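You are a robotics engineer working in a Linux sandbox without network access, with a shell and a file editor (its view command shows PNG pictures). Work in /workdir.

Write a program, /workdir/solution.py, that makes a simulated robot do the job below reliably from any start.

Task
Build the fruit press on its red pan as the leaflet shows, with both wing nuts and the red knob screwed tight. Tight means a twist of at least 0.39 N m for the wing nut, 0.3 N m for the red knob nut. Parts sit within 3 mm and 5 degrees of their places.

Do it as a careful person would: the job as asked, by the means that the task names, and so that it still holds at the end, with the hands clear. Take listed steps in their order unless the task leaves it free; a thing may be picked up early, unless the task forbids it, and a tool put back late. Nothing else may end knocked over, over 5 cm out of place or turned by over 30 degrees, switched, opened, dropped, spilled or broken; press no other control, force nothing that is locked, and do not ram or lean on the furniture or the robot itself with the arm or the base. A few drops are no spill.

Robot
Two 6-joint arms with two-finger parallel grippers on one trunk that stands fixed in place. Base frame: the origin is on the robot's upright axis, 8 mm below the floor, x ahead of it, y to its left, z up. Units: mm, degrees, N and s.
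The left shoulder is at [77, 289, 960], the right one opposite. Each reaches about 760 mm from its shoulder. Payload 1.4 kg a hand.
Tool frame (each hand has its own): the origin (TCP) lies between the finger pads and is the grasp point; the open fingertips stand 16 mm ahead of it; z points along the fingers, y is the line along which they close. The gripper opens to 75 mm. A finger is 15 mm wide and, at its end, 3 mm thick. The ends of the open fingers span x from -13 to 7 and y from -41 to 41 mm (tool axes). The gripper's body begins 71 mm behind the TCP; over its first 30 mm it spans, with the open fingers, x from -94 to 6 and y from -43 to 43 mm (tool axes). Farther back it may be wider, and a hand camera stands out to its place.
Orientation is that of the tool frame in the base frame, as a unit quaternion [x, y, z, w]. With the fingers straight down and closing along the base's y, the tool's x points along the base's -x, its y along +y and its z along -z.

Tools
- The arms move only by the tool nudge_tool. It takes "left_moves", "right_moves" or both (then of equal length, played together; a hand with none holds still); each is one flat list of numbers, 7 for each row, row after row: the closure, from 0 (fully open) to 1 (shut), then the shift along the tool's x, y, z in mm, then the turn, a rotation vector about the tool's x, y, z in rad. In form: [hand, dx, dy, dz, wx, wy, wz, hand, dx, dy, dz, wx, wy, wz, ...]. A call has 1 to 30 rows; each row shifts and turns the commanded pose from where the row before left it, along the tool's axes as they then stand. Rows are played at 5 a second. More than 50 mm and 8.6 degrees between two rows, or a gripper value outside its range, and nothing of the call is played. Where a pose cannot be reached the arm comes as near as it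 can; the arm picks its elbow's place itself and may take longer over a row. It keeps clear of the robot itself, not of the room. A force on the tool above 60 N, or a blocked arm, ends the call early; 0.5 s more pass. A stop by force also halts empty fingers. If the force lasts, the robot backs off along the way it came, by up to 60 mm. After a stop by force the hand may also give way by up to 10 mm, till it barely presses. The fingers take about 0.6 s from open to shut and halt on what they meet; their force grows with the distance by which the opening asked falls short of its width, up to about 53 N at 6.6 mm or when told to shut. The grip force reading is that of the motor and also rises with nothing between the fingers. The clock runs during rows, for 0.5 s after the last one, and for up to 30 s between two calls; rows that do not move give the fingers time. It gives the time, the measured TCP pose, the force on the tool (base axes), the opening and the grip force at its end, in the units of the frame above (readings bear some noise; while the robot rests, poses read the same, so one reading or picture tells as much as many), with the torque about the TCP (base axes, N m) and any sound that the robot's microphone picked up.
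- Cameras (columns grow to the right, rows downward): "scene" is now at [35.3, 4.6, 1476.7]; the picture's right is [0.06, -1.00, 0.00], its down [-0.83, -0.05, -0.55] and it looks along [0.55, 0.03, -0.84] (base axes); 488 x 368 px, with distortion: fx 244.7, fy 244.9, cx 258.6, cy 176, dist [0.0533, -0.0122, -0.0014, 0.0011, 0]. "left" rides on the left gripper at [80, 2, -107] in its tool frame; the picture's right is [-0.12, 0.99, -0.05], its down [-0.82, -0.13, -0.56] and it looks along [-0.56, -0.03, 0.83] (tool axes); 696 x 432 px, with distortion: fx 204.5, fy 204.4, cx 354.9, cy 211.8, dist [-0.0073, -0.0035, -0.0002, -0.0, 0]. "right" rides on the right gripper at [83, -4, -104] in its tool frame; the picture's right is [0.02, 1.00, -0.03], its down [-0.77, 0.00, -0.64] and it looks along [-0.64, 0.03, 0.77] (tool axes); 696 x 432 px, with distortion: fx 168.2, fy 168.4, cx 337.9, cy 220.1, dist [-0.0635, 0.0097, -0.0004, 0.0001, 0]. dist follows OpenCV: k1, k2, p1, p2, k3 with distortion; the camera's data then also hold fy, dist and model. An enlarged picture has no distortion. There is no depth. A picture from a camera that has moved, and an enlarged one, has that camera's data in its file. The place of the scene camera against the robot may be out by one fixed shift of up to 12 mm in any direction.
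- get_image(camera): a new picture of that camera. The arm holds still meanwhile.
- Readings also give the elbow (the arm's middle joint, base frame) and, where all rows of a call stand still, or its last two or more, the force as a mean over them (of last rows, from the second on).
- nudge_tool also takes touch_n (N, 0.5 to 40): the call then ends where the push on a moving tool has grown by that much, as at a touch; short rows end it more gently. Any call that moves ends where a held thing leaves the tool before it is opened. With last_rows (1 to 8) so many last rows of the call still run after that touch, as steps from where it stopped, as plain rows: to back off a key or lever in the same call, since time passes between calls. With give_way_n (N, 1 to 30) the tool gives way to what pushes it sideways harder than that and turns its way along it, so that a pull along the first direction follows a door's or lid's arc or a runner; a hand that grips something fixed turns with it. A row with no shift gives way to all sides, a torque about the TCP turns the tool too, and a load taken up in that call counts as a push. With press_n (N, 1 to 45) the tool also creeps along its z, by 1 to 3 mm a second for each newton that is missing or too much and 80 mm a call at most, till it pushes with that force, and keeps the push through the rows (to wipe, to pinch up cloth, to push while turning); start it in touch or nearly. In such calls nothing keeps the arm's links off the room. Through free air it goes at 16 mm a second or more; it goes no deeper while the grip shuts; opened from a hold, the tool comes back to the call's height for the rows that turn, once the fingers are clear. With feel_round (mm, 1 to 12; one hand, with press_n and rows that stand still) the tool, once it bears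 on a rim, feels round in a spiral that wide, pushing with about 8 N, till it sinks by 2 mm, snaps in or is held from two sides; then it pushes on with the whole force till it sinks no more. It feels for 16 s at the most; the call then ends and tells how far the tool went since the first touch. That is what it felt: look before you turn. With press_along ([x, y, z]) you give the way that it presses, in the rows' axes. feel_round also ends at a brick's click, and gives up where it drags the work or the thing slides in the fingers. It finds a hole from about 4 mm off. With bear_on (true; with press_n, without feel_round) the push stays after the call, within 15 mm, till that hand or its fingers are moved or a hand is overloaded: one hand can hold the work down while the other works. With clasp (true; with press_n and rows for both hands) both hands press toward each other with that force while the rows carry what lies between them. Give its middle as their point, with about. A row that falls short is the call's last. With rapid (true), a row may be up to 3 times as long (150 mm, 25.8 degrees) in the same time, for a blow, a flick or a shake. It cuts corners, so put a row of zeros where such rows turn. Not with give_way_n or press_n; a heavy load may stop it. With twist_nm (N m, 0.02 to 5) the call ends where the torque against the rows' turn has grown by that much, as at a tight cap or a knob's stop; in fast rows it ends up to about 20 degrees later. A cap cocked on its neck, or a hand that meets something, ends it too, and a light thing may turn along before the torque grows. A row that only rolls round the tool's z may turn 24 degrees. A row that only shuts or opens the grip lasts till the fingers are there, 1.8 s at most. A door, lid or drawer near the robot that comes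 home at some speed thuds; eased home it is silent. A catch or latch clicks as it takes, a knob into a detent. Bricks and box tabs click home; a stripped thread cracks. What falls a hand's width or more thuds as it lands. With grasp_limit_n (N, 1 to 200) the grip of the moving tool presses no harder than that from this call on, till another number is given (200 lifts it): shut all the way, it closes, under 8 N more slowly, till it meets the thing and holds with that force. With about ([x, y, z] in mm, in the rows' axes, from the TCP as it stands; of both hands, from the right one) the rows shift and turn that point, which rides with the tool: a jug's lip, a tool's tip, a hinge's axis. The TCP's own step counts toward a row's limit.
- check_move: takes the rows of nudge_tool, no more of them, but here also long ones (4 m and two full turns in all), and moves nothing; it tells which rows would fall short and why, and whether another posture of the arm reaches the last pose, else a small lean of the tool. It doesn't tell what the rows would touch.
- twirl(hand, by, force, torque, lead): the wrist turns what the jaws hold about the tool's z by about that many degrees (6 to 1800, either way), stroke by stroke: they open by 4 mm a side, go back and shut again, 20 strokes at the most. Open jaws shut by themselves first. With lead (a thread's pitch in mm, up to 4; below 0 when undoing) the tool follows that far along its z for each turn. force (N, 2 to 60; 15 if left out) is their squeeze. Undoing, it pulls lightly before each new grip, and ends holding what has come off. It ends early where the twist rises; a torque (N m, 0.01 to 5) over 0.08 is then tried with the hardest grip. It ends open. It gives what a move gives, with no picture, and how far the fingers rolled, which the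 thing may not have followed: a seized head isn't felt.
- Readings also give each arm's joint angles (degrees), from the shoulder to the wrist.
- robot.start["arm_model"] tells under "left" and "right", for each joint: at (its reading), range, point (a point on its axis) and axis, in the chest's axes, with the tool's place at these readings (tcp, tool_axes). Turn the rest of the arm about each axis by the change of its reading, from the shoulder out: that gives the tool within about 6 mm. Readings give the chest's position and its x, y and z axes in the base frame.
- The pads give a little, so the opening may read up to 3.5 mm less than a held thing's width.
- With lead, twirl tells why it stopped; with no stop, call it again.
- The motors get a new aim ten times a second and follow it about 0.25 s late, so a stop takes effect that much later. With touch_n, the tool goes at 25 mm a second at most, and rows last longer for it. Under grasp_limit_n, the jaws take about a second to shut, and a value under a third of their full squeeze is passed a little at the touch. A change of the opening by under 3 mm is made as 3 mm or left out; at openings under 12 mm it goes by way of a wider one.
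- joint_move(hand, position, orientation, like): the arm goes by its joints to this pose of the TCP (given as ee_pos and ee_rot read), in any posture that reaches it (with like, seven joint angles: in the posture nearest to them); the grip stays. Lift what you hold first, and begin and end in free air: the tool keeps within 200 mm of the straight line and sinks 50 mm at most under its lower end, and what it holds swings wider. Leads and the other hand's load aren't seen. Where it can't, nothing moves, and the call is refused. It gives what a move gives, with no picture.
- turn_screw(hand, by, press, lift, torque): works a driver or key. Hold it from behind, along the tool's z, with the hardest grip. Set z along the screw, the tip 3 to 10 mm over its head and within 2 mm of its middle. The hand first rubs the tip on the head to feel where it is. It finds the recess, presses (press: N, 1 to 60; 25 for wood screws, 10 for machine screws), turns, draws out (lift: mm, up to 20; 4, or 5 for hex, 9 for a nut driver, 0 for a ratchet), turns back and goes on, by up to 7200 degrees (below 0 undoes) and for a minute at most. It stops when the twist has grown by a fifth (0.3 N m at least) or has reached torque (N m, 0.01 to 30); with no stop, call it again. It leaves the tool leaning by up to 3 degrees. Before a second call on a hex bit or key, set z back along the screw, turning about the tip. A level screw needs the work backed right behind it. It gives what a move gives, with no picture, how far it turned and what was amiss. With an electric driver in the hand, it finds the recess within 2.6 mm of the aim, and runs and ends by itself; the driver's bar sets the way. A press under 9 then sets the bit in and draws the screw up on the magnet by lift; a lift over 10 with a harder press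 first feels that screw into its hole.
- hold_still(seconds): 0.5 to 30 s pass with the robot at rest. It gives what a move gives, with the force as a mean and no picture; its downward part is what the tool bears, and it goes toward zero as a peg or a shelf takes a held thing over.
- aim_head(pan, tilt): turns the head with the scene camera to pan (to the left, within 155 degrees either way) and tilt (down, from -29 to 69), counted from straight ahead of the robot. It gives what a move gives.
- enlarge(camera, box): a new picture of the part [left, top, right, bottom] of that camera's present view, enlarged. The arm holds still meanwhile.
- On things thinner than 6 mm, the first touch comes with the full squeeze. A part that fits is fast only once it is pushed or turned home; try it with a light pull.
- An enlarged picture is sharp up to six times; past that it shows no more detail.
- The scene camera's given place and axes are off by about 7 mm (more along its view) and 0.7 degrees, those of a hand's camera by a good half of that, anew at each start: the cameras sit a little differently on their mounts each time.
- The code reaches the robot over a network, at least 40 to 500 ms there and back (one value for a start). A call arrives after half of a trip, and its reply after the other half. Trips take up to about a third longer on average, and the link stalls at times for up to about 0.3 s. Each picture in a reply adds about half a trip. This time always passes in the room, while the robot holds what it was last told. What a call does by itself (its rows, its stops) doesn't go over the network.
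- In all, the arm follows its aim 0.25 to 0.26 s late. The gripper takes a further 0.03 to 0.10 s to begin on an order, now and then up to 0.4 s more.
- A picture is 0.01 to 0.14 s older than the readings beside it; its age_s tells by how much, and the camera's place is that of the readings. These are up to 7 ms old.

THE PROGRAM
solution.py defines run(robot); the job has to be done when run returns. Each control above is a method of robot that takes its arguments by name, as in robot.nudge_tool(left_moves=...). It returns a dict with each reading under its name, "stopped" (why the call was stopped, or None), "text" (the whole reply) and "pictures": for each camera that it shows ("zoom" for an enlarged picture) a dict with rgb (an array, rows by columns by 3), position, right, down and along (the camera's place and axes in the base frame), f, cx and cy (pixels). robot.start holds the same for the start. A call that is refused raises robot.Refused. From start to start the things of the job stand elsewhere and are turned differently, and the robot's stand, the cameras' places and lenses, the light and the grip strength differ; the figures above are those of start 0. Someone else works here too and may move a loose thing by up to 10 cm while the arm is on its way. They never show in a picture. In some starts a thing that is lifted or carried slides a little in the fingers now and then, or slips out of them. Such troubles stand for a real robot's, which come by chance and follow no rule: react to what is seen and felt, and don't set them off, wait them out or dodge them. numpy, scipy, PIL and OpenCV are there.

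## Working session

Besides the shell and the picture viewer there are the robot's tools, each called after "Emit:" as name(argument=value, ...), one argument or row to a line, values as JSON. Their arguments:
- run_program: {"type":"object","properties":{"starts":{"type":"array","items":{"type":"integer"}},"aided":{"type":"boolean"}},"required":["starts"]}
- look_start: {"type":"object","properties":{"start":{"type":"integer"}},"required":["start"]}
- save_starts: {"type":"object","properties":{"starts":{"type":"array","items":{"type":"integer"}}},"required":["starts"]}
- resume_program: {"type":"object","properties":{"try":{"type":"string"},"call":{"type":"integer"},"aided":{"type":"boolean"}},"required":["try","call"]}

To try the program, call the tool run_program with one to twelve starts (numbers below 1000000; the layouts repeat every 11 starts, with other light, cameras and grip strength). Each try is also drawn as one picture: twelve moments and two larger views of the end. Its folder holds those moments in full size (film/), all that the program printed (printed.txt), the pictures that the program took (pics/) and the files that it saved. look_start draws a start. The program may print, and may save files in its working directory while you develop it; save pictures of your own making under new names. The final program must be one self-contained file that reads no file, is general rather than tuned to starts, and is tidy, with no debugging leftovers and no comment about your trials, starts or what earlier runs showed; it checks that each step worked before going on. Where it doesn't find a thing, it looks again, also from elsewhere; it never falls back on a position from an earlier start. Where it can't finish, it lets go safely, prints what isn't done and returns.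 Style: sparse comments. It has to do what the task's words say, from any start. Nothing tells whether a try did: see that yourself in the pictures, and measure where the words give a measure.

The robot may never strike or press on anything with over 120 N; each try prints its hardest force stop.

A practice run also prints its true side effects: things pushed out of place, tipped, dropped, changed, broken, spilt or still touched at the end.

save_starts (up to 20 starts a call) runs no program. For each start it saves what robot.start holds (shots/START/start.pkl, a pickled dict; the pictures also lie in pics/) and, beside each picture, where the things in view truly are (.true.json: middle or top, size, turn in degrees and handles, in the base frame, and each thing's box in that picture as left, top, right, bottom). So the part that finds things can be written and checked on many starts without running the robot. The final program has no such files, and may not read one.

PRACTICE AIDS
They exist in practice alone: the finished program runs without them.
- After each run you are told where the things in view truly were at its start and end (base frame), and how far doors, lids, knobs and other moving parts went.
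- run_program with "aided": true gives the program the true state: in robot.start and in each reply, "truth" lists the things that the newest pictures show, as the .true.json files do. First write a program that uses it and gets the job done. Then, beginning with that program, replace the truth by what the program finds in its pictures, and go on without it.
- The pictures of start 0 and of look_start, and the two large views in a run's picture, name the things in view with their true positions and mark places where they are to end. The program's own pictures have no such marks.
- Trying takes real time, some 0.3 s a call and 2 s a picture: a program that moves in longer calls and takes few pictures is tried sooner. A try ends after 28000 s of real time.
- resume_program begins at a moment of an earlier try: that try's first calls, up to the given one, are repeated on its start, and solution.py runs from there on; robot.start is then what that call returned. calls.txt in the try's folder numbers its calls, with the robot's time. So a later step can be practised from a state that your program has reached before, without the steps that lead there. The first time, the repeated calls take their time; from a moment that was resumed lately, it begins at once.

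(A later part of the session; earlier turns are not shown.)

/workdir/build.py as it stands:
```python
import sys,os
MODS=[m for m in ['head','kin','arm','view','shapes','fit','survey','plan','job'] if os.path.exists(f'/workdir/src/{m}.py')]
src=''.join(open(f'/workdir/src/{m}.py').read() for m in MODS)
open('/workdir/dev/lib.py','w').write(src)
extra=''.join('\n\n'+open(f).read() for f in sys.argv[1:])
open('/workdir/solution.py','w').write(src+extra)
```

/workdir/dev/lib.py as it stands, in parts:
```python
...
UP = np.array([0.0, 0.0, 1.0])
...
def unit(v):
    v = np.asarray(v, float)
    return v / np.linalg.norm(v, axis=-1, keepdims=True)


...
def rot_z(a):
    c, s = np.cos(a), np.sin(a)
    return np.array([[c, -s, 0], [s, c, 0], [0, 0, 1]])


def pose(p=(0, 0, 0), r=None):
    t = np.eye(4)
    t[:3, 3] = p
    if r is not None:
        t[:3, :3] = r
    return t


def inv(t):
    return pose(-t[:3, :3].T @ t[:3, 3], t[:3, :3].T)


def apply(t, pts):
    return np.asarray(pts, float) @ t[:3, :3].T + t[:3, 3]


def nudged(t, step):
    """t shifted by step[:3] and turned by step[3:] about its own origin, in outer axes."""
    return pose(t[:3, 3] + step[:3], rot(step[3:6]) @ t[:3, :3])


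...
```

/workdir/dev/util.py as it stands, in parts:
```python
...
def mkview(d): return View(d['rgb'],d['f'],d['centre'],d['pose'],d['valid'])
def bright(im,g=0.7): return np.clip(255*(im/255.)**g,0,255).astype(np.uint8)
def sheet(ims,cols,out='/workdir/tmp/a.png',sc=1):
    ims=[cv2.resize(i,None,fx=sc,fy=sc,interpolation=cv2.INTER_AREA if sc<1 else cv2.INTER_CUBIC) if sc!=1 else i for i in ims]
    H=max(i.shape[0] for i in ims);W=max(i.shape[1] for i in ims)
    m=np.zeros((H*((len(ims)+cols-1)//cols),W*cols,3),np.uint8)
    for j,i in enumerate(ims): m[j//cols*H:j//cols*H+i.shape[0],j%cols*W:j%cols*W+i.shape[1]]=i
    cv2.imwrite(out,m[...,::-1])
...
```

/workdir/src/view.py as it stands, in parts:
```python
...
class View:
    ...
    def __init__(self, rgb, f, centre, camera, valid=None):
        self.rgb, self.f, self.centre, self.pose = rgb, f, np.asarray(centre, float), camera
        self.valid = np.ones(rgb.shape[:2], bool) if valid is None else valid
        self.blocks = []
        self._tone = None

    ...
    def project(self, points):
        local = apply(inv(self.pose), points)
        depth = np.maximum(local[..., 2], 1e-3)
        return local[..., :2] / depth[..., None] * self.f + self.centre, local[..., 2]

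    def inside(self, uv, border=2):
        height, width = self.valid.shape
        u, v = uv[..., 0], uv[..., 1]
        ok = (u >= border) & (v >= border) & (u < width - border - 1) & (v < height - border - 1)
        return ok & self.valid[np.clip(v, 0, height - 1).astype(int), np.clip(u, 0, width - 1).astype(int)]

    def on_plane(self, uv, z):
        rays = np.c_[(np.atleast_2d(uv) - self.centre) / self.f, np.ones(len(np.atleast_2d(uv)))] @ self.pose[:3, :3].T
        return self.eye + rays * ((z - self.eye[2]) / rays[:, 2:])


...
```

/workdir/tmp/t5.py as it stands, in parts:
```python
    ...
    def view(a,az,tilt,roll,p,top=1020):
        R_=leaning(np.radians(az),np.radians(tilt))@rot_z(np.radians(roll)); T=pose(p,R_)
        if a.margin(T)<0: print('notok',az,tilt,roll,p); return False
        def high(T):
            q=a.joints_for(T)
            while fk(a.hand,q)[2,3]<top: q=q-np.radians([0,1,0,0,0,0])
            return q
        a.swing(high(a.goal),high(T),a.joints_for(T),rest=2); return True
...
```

View /workdir/tmp/a.png

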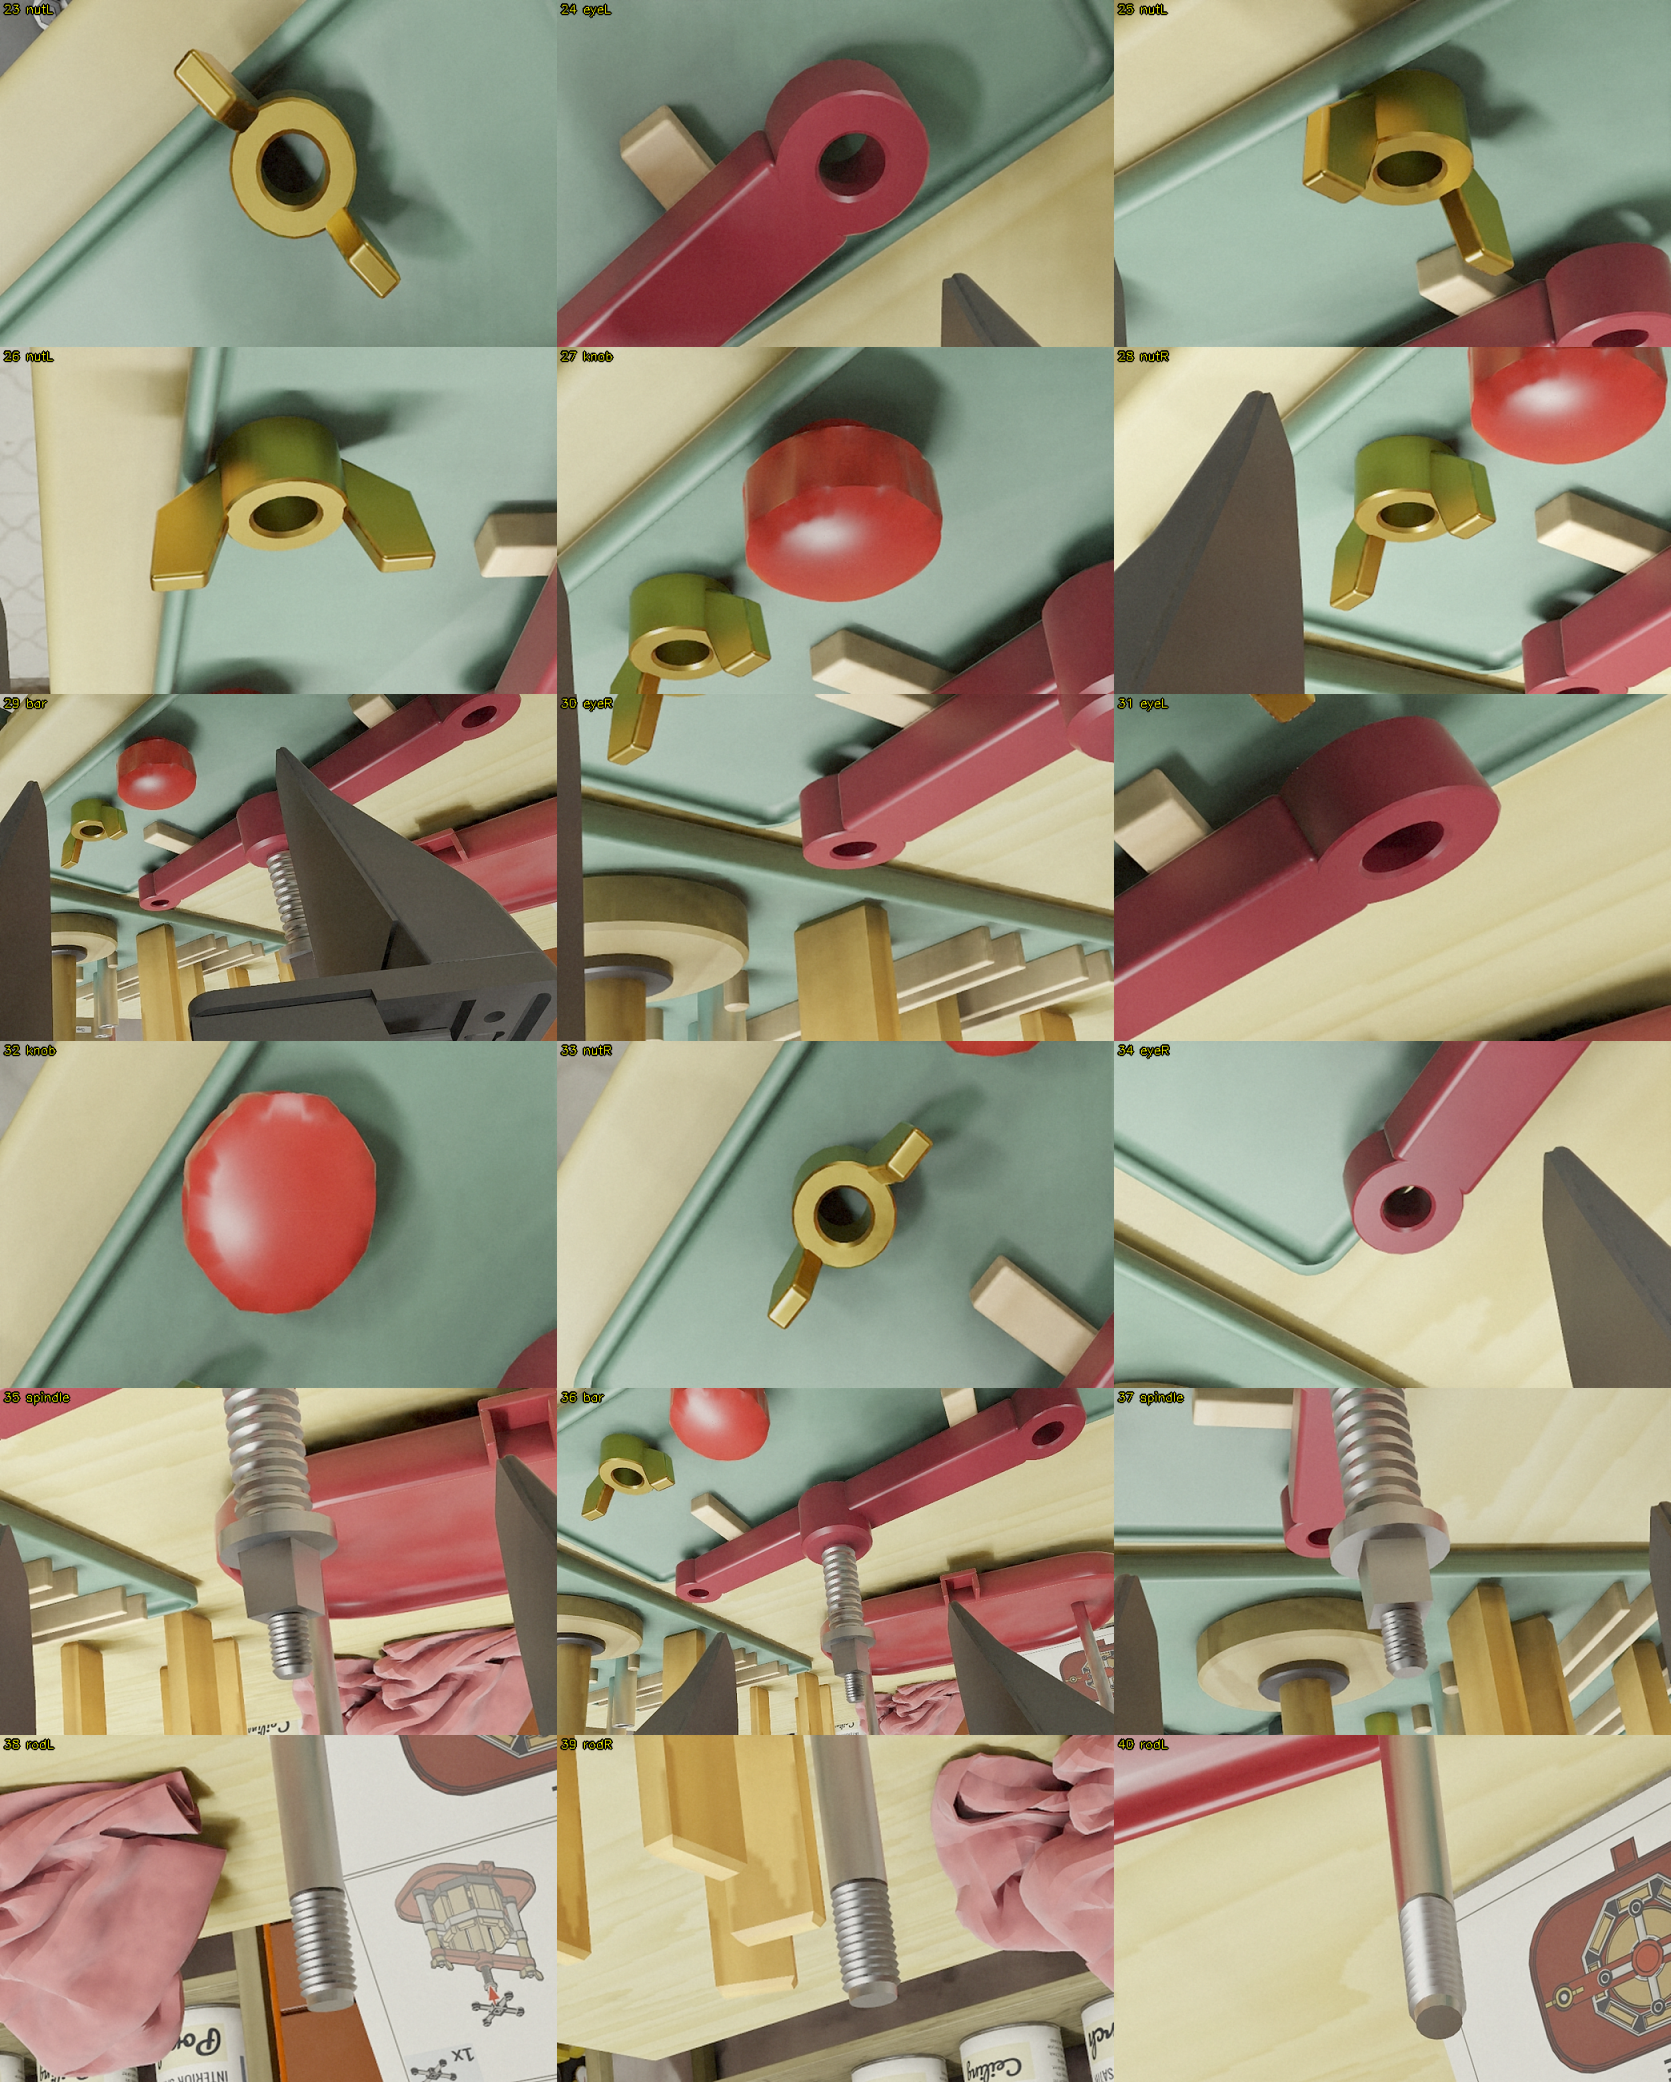

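View /workdir/tmp/b.png

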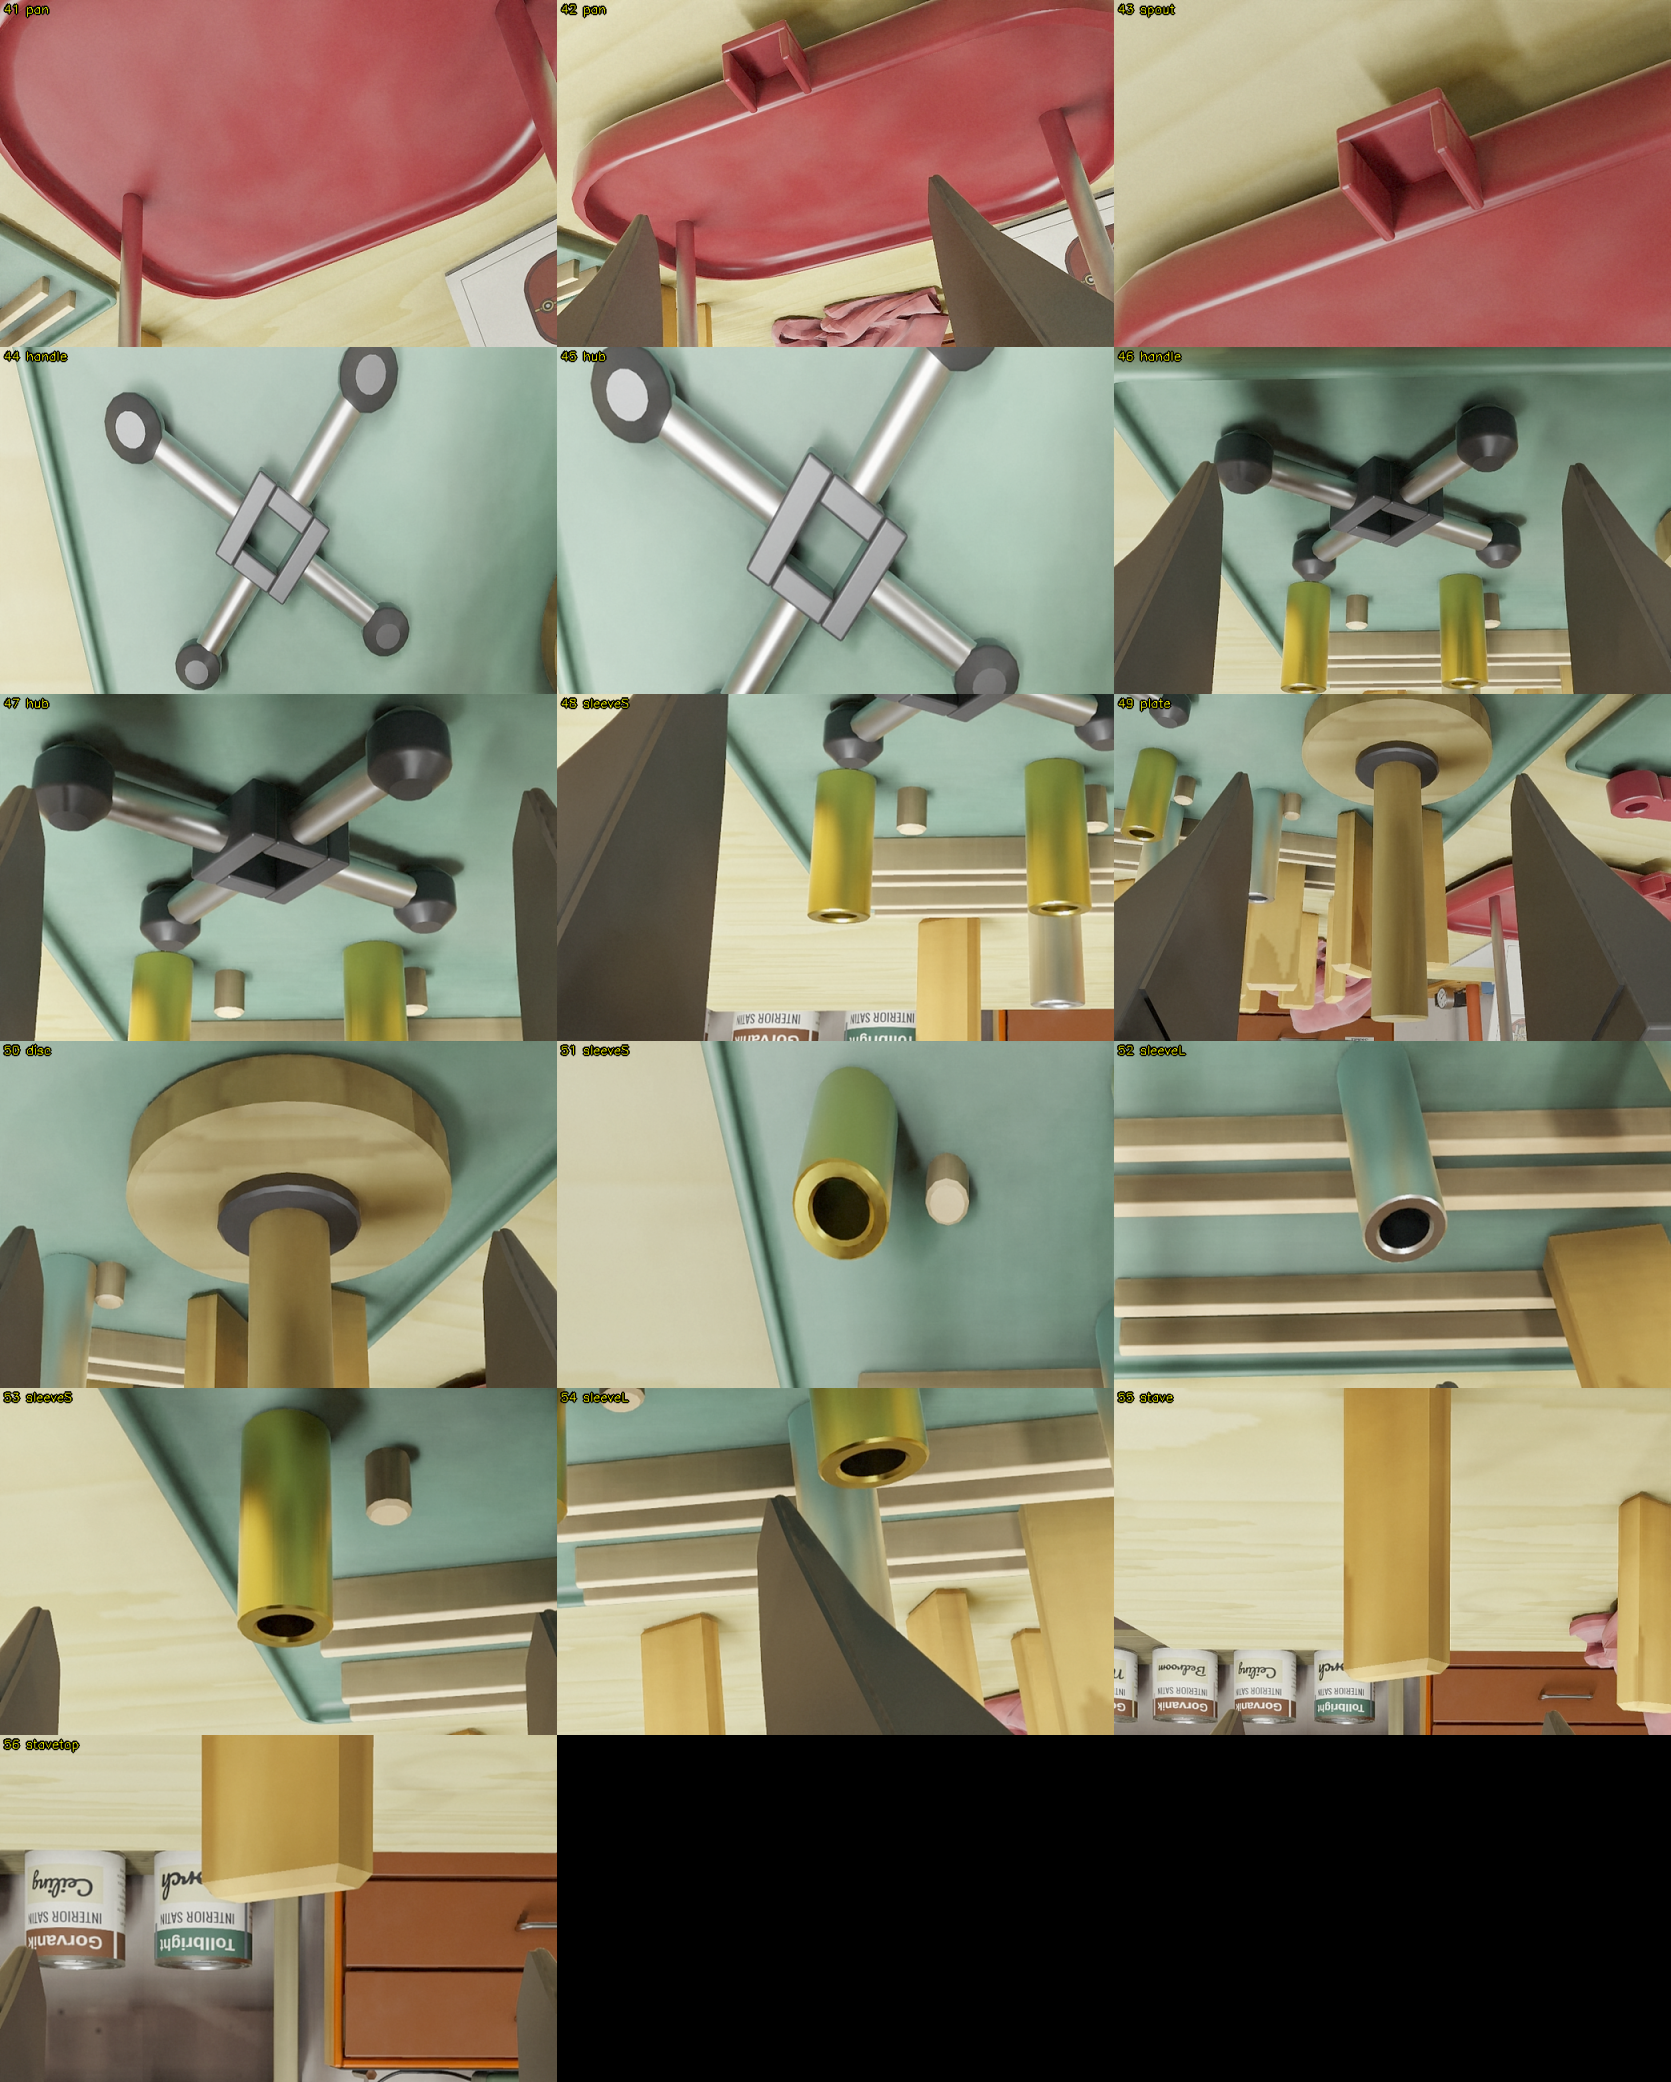

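```bash
cd /workdir && cat > src/solid.py <<'E'


def polygon(radius, z, sides=24, at=(0, 0), phase=0.0):
    a = phase + np.arange(sides) * 2 * np.pi / sides
    return np.c_[at[0] + radius * np.cos(a), at[1] + radius * np.sin(a), np.full(sides, float(z))]


def octagon(apothem, z):
    return polygon(apothem / np.cos(np.pi / 8), z, 8, phase=np.pi / 8)


def oblong(x0, x1, y0, y1, z):
    return np.array([[x0, y0, z], [x1, y0, z], [x1, y1, z], [x0, y1, z]], float)


def turned(points, angle):
    return np.asarray(points, float) @ rot_z(angle).T


class Solid:
    """A convex body given by its corners."""

    def __init__(self, *corners):
        self.corners = np.vstack(corners)
        planes = ConvexHull(self.corners).equations
        self.planes = planes[np.unique(planes.round(4), axis=0, return_index=True)[1]]
        self.middle = (self.corners.min(axis=0) + self.corners.max(axis=0)) / 2
        self.radius = np.linalg.norm(self.corners - self.middle, axis=1).max()

    def distance(self, points):
        return (points @ self.planes[:, :3].T + self.planes[:, 3]).max(axis=-1)

    def hides(self, points, eye, grow):
        rays = eye - points
        nearest = np.clip(((self.middle - points) * rays).sum(axis=1) / (rays ** 2).sum(axis=1), 0, 1)
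        close = np.linalg.norm(points + nearest[:, None] * rays - self.middle, axis=1) < self.radius + abs(grow)
        if close.any():
            rate = rays[close] @ self.planes[:, :3].T
            cross = -(points[close] @ self.planes[:, :3].T + self.planes[:, 3] - grow) / np.where(rate == 0, 1e-9, rate)
            close[close] = np.where(rate < 0, cross, 0).max(axis=1).clip(0) < np.where(rate >= 0, cross, 1).min(axis=1).clip(None, 1)
        return close


class Shape:
    """Convex solids, and the lines and round outlines by which a part is seen."""

    def __init__(self, step=3.0):
        self.step = step
        self.solids, self.rounds = [], []
        self.points, self.tangents = np.zeros((0, 3)), np.zeros((0, 3))

    def solid(self, *corners):
        self.solids.append(Solid(*corners))

    def lines(self, starts, ends):
        for a, b in zip(np.atleast_2d(starts), np.atleast_2d(ends)):
            count = max(1, int(np.linalg.norm(b - a) / self.step))
            self.points = np.vstack([self.points, a + np.outer((np.arange(count) + 0.5) / count, b - a)])
            self.tangents = np.vstack([self.tangents, np.tile(unit(b - a), (count, 1))])

    def loops(self, *loops):
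        for corners in loops:
            self.lines(corners, np.roll(corners, -1, axis=0))

    def circle(self, radius, z, at=(0, 0)):
        count = max(20, int(2 * np.pi * radius / self.step))
        self.points = np.vstack([self.points, polygon(radius, z, count, at)])
        self.tangents = np.vstack([self.tangents, polygon(1, 0, count, phase=np.pi / 2)])

    def prism(self, bottom, top):
        self.solid(bottom, top)
        self.loops(bottom, top)
        self.lines(bottom, top)

    def round(self, a, b, radius):
        a, b = np.array(a, float), np.array(b, float)
        ring = polygon(radius, 0, 16) @ Rotation.align_vectors([b - a], [UP])[0].as_matrix().T
        self.solid(a + ring, b + ring)
        self.rounds.append((a, b, radius))

    def post(self, radius, z0, z1, at=(0, 0), bore=0):
        self.round([*at, z0], [*at, z1], radius)
        self.circle(radius, z0, at)
        self.circle(radius, z1, at)
        if bore:
            self.circle(bore, z1, at)

    def outline(self, eye):
        """Points and directions of all lines, with those that round surfaces show to the eye."""
        points, tangents = [self.points], [self.tangents]
        for a, b, radius in self.rounds:
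            axis, count = unit(b - a), max(2, int(np.linalg.norm(b - a) / self.step))
            facing = eye - a - (eye - a) @ axis * axis
            lean = min(radius / np.linalg.norm(facing), 0.99)
            for side in (-1, 1):
                out = lean * unit(facing) + side * np.sqrt(1 - lean ** 2) * np.cross(axis, unit(facing))
                points.append(a + radius * out + np.outer((np.arange(count) + 0.5) / count, b - a))
                tangents.append(np.tile(axis, (count, 1)))
        return np.vstack(points), np.vstack(tangents)

    def hides(self, points, eye, grow):
        return np.any([solid.hides(points, eye, grow) for solid in self.solids], axis=0)
E
cat > src/fit.py <<'E'


def slopes(view, blur):
    """Colour gradients, scaled so that a step reads as its contrast."""
    level = max(0, round(2 * np.log2(blur / 0.8)))
    if level not in view.cache:
        blur = 0.8 * 2 ** (level / 2)
        tone = cv2.GaussianBlur(np.sqrt(view.rgb.astype(np.float32) + 6) * 22, (0, 0), blur)
        view.cache[level] = blur, [cv2.Scharr(tone, -1, dx, 1 - dx, scale=(blur + 0.5) / 22) for dx in (1, 0)]
    return view.cache[level]


def contrast(gx, gy, nx, ny):
    across, along = gx * nx + gy * ny, gy * nx - gx * ny
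    return np.maximum(np.sqrt((across ** 2).sum(axis=-1)) - np.sqrt((along ** 2).sum(axis=-1)), 0)


def normals(view, points, tangents):
    uv, depth = view.project(points)
    way = view.project(points + 0.1 * tangents)[0] - uv
    return uv, unit(way[:, ::-1] * [1, -1] + 1e-9), view.f / np.maximum(depth, 1)


def nearest_edges(view, uv, normal, blur, width):
    """Offset along each normal to the likeliest edge within about width pixels, and how clear that edge is."""
    blur, gradients = slopes(view, blur)
    step = 0.6 * blur
    reach = int(2.2 * width / step) + 2
    offsets = np.arange(-reach, reach + 1) * step
    spots = uv[:, None] + offsets[:, None] * normal[:, None]
    side = (normal[:, ::-1] * [1, -1] * (1.5 * blur))[:, None]
    gx, gy = [sum(cv2.remap(g, (spots + k * side).astype(np.float32), None, cv2.INTER_LINEAR) for k in (-1, 0, 1)) / 3
              for g in gradients]
    size = contrast(gx, gy, normal[:, 0, None, None], normal[:, 1, None, None])
    before, here, after = size[:, :-2], size[:, 1:-1], size[:, 2:]
    peak = (here > before) & (here >= after)
    places = offsets[1:-1] + step * np.where(peak, 0.5 * (before - after) / np.minimum(before + after - 2 * here, -1e-6), 0)
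    clear = peak * here ** 2 / (here ** 2 + EDGE ** 2)
    best = (clear * here ** 0.3 * np.exp(-0.5 * (places / width) ** 2)).argmax(axis=1)
    rows = np.arange(len(uv))
    return places[rows, best], clear[rows, best]


EDGE = 7.0
E
sed -i 's/        self._tone = None/        self.cache = {}/' src/view.py
sed -i "s/'view','shapes'/'view','solid','shapes'/" build.py && python3 build.py
cat > dev/parts.py <<'E'
from util import *
from types import SimpleNamespace as NS
def eyes(s,d,inner):
    for k in (-1,1):
        s.post(d.er,d.ez0,d.ez,(k*d.rod,0),d.eb)
        x1=d.rod-np.sqrt(d.er**2-d.nw**2)
        a,b=oblong(k*inner,k*x1,-d.nw,d.nw,d.ez0),oblong(k*inner,k*x1,-d.nw,d.nw,d.ez)
        s.solid(a,b); s.lines(a[[0,2]],a[[1,3]]); s.lines(b[[0,2]],b[[1,3]])
def wall(s,ai,ao,h):
    L=[octagon(a,z) for a in (ai,ao) for z in (0,h)]
    s.loops(*L); s.lines(L[0],L[1]); s.lines(L[2],L[3])
    for k in range(8): s.solid(*[l[[k-1,k]] for l in L])
def ring(d):
    s=Shape(); wall(s,d.ai,d.ao,d.h); eyes(s,d,d.ao)
    for k in range(8): s.loops(turned(oblong(d.p0,d.p1,-d.pw,d.pw,d.h),k*np.pi/4))
    return s
def hoop(d):
    s=Shape(); wall(s,d.ai,d.ao,d.h); eyes(s,d,d.ao); return s
def stave(d):
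    s=Shape(); a,b=oblong(-d.w,d.w,-d.t,d.t,d.c),oblong(-d.w,d.w,-d.t,d.t,d.h-d.c)
    top=oblong(-d.w+d.cx,d.w-d.cx,-d.t+d.cx,d.t-d.cx,d.h)
    s.solid(a,b,top); s.loops(a,b,top); s.lines(a,b); return s
def sleeve(d):
    s=Shape(); s.post(d.r,0,d.h,bore=d.b); return s
def plate(d):
    s=Shape(); s.post(d.r,0,d.t); s.post(d.wr,d.t,d.wz); s.post(d.sr,d.wz,d.h); return s
def beam(d):
    s=Shape(); eyes(s,d,d.br-2); s.post(d.br,d.bz0,d.bz); s.round([0,0,d.bz],[0,0,d.c0],d.sr); s.post(d.cr,d.c0,d.c1)
    s.prism(oblong(-d.q,d.q,-d.q,d.q,d.c1),oblong(-d.q,d.q,-d.q,d.q,d.q1)); s.post(d.ur,d.q1,d.top); return s
def nut(d):
    s=Shape(1.5); s.post(d.r,0,d.h,bore=d.b)
    o=np.array([[d.r,0,d.z0],[d.x1,0,d.z1],[d.x2,0,d.top],[d.x3,0,d.top],[d.r,0,d.z4]])
    for a in (0,np.pi): s.prism(turned(o-[0,d.t,0],a),turned(o+[0,d.t,0],a))
    return s
def knob(d):
    s=Shape(1.5); s.post(d.sr,0,d.z0); s.post(d.r,d.z0,d.z1); return s
def handle(d):
    s=Shape(2); s.prism(oblong(-d.o,d.o,-d.o,d.o,0),oblong(-d.o,d.o,-d.o,d.o,d.h)); s.loops(oblong(-d.i,d.i,-d.i,d.i,d.h))
    for k in range(4):
        u=turned([1,0,0],k*np.pi/2); s.round(u*d.o+UP*d.sz,u*(d.R-d.kr)+UP*d.sz,d.sr); s.post(d.kr,d.k0,d.k1,u[:2]*d.R); s.circle(d.tr,d.kt,u[:2]*d.R)
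    return s
def rounded(a,b,r,z):
    t=np.linspace(0,np.pi/2,7)
    return np.vstack([np.c_[sx*(a-r)+r*np.cos(t+k*np.pi/2),sy*(b-r)+r*np.sin(t+k*np.pi/2),np.full(7,z)] for k,(sx,sy) in enumerate([(1,1),(-1,1),(-1,-1),(1,-1)])])
def pan(d):
    s=Shape(4); s.loops(rounded(d.a,d.b,d.r,d.rim),rounded(d.a-d.t,d.b-d.t,d.r-d.t,d.rim),rounded(d.a,d.b,d.r,d.z0)); s.solid(rounded(d.a,d.b,d.r,d.z0),rounded(d.a,d.b,d.r,0))
    for k in (-1,1): s.post(d.rr,0,d.top,(k*d.rod,0)); s.circle(d.rr,d.th,(k*d.rod,0))
    return s
P=dict(ring=dict(ai=43,ao=61,h=16.5,p0=46,p1=58,pw=16.5,er=12,ez0=0,ez=12,eb=5.3,nw=6,rod=88),
 hoop=dict(ai=59,ao=62,h=16.5,er=12,ez0=0,ez=12,eb=5.3,nw=6,rod=88),
 stave=dict(w=16,t=5.4,h=93,c=2.5,cx=2.5),long=dict(r=8.6,h=61,b=5.3),short=dict(r=8.6,h=42,b=5.3),
 plate=dict(r=41.5,t=12,wr=20,wz=15,sr=10,h=124),
 beam=dict(er=12,ez0=0,ez=16,eb=5.3,nw=9,rod=88,br=15,bz0=0,bz=22,sr=7,c0=60,c1=64,cr=11,q=5.5,q1=78,ur=3,top=89),
 nut=dict(r=8.5,h=12,b=4.7,z0=2,x1=18,z1=10,x2=20,top=21,x3=13,z4=12,t=2),
 knob=dict(sr=8,z0=6,r=15,z1=17),
 handle=dict(o=10,i=6,h=13,sz=7,R=42,kr=7,sr=3.5,k0=3,k1=11,tr=3.5,kt=15),
 pan=dict(a=116,b=80,r=40,rim=10,t=3,z0=-3,rr=4.5,top=173,rod=88,th=155))
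B=dict(ring=ring,hoop=hoop,stave=stave,long=sleeve,short=sleeve,plate=plate,beam=beam,nut=nut,knob=knob,handle=handle,pan=pan)
E
cat > dev/measure.py <<'E'
from parts import *
def samples(name,d,T,v):
    s=B[name](NS(**d)); eye=apply(inv(T),v.eye); p,t=s.outline(eye); return s,eye,p,t
def measure(name,d,T,views,fixed=(),widths=(3,2,1.4,1,.7,.5,.4,.3),posesig=(10,10,5,.02,.02,.2),camsig=(.5,.0015),dsig=3):
    d=dict(d); d0=dict(d); keys=[k for k in d if k not in fixed]; n=len(keys); C=[v.pose.copy() for v in views]; N=6+n+6*len(views)
    sig=np.r_[posesig,[dsig]*n,([camsig[0]]*3+[camsig[1]]*3)*len(views)]; x=np.zeros(N); T0=T
    for w in widths:
      for it in range(2):
        s=B[name](NS(**d)); alt=[B[name](NS(**{**d,k:d[k]+1e-4})) for k in keys]
        H=np.diag(sig**-2.); g=-x/sig**2
        for j,v in enumerate(views):
            eye=apply(inv(T),v.eye); p,t=s.outline(eye); W=apply(T,p); uv,nr,ppm=normals(v,W,t@T[:3,:3].T)
            ok=v.inside(uv,6)&~s.hides(p,eye,-.35)
            if ok.sum()<10: continue
            m=np.median(ppm[ok]); off,cl=nearest_edges(v,uv[ok],nr[ok],max(.8,.3*w*m),max(1,w*m))
            J=np.zeros((ok.sum(),N)); f=lambda W2,h:((v.project(W2)[0]-uv)*nr).sum(1)[ok]/h
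            for k in range(6):
                e=np.eye(6)[k]*1e-4; J[:,k]=f(apply(nudged(T,e),p),1e-4); J[:,6+n+6*j+k]=f(apply(v.pose@inv(nudged(v.pose,e)),W),1e-4)
            for k,a in enumerate(alt):
                p2=a.outline(eye)[0]
                if len(p2)==len(p): J[:,6+k]=f(apply(T,p2),1e-4)
            wt=cl/(1+(off/max(.7,.6*w*m))**2)/(max(.5,.5*w*m))**2
            H+=J.T@(J*wt[:,None]); g+=J.T@(wt*off)
        st=np.linalg.solve(H,g); x+=st; T=nudged(T,st[:6])
        for k,key in enumerate(keys): d[key]+=st[6+k]
        for j,v in enumerate(views): v.pose=nudged(v.pose,st[6+n+6*j:12+n+6*j])
    return d,T
def draw(name,d,T,v,crop=True,size=460):
    s,eye,p,t=samples(name,d,T,v); W=apply(T,p); uv=v.project(W)[0]; ok=~s.hides(p,eye,-.35)&v.inside(uv)
    im=bright(v.rgb)
    if not ok.any(): return im[:10,:10]
    lo=np.maximum(uv[ok].min(0)-20,0).astype(int); hi=(uv[ok].max(0)+20).astype(int); im=im[lo[1]:hi[1],lo[0]:hi[0]]; k=size/max(im.shape[:2]); im=cv2.resize(im,None,fx=k,fy=k,interpolation=cv2.INTER_CUBIC)
    for q in ((uv[ok]-lo+.5)*k-.5): cv2.circle(im,tuple((q*16).astype(int)),18,(0,255,255) if name not in('hoop','long') else (255,0,255),-1,cv2.LINE_AA,4)
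    return im
D7=pickle.load(open('/workdir/runs/007_start0/data.pkl','rb')); D8=pickle.load(open('/workdir/runs/008_start0/data.pkl','rb'))
def V(D,*idx): return [mkview(D[i]['v']) for i in idx]
def at(x,y,z,a): return pose([x,y,z],rot_z(np.radians(a)))
def go(name,T,views,show=4,d=None,**k):
    d,T=measure(name,d or P[name],T,views,**k); print(name,{k:round(float(x),2) for k,x in d.items()},T[:3,3],np.degrees(Rotation.from_matrix(T[:3,:3]).as_euler('xyz')))
    return [draw(name,d,T,v) for v in views[:show]]
E
cat > tmp/g.py <<'E'
import sys; sys.path.insert(0,'/workdir/dev')
from measure import *
v=V(D7,22)[0]
for n,uv,z in [('ringL',(242,179),765),('ringR',(353,277),765),('hoopL',(159,361),765),('hoopR',(362,379),765)]: print(n,v.on_plane(np.array(uv),z))
ims=go('ring',at(568,381,753,51),V(D7,74,75,76,78,77,79,116),fixed=['ez0'],widths=(6,4,3,2,1.4,1,.7,.5,.4,.3))
ims+=go('hoop',at(409,365,753,88),V(D7,68,69,70,72,71,73,117),fixed=['ez0'],widths=(6,4,3,2,1.4,1,.7,.5,.4,.3))
sheet(ims,4)
E
time python3 tmp/g.py
```

```text
ringL [[617.74 443.73 765.  ]]
ringR [[509.18 309.08 765.  ]]
hoopL [[412.76 455.61 765.  ]]
hoopR [[405.53 277.41 765.  ]]
ring {'ai': 45.81, 'ao': 58.38, 'h': 19.4, 'p0': 45.84, 'p1': 58.28, 'pw': 16.44, 'er': 10.98, 'ez0': 0.0, 'ez': 13.4, 'eb': 5.21, 'nw': 6.23, 'rod': 88.29} [565.68 379.96 747.58] [ 0.87  0.39 50.54]
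hoop {'ai': 61.06, 'ao': 61.06, 'h': -0.1, 'er': 10.87, 'ez0': 0.0, 'ez': 0.59, 'eb': 5.3, 'nw': 6.06, 'rod': 89.81} [407.04 365.42 764.78] [ 1.48  0.8  87.63]
real	0m4.892s
user	0m8.686s
sys	0m0.499s
```

View /workdir/tmp/a.png

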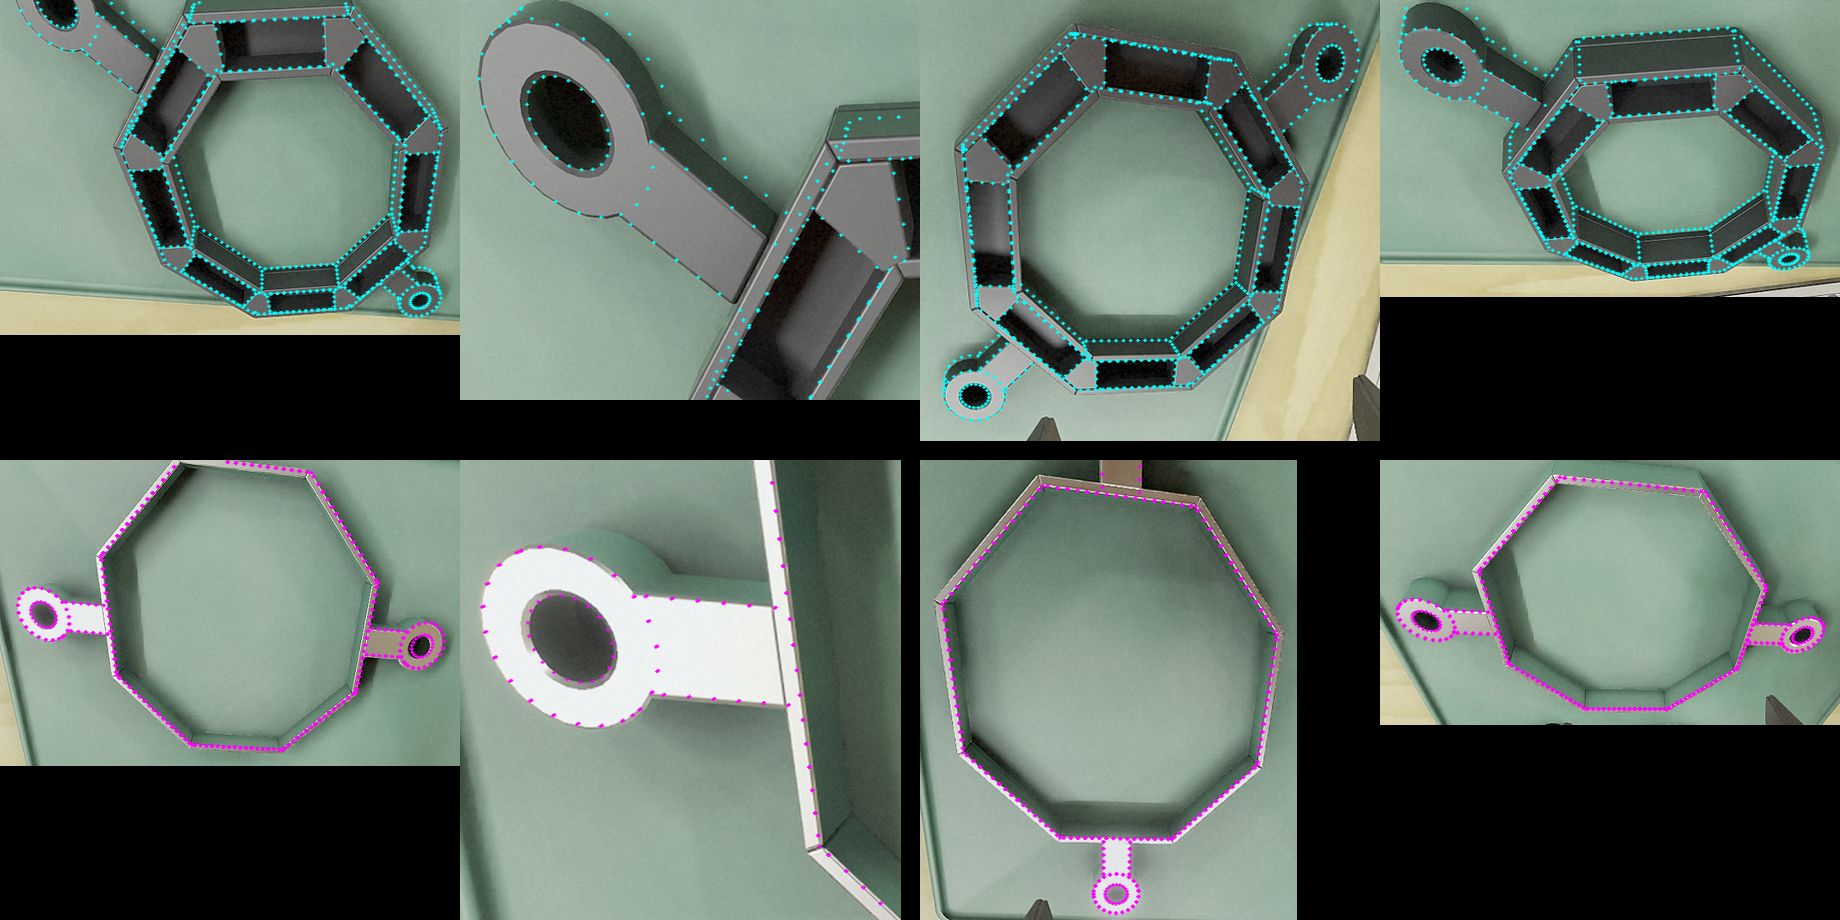

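```bash
cd /workdir && python3 - <<'E'
s=open('dev/measure.py').read()
s=s.replace("H=np.diag(sig**-2.); g=-x/sig**2","sg=sig.copy()\n        if w>free: sg[6:6+n]=1e-3\n        if w>1.5: sg[6+n:]*=.05\n        H=np.diag(sg**-2.); g=-x/sg**2").replace("dsig=3):","dsig=3,free=0.8):").replace("widths=(3,2,1.4,1,.7,.5,.4,.3)","widths=(5,3,2,1.4,1,.8,.7,.6,.5,.4,.3)")
open('dev/measure.py','w').write(s)
E
cat > tmp/g.py <<'E'
import sys; sys.path.insert(0,'/workdir/dev')
from measure import *
P['ring'].update(er=11,ez=11,p1=58.3,nw=6.2,rod=89,ao=61.3); P['hoop'].update(er=11,ez=12,rod=89)
ims=go('ring',at(565.7,380,750.5,50.5),V(D7,74,75,76,78,77,79,116),fixed=['ez0'])
ims+=go('hoop',at(407,365.4,752,87.6),V(D7,68,69,70,72,71,73,117),fixed=['ez0'])
sheet(ims,4)
E
time python3 tmp/g.py
```

```text
ring {'ai': 43.41, 'ao': 60.95, 'h': 16.17, 'p0': 45.97, 'p1': 58.43, 'pw': 16.5, 'er': 11.09, 'ez0': 0.0, 'ez': 10.25, 'eb': 5.21, 'nw': 6.38, 'rod': 88.49} [566.04 379.93 750.23] [ 0.96  0.45 50.55]
hoop {'ai': 59.23, 'ao': 61.84, 'h': 16.2, 'er': 11.05, 'ez0': 0.0, 'ez': 15.81, 'eb': 5.27, 'nw': 6.15, 'rod': 88.67} [406.45 364.43 751.88] [ 1.03 -0.07 87.87]
real	0m4.821s
user	0m8.921s
sys	0m0.355s
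```

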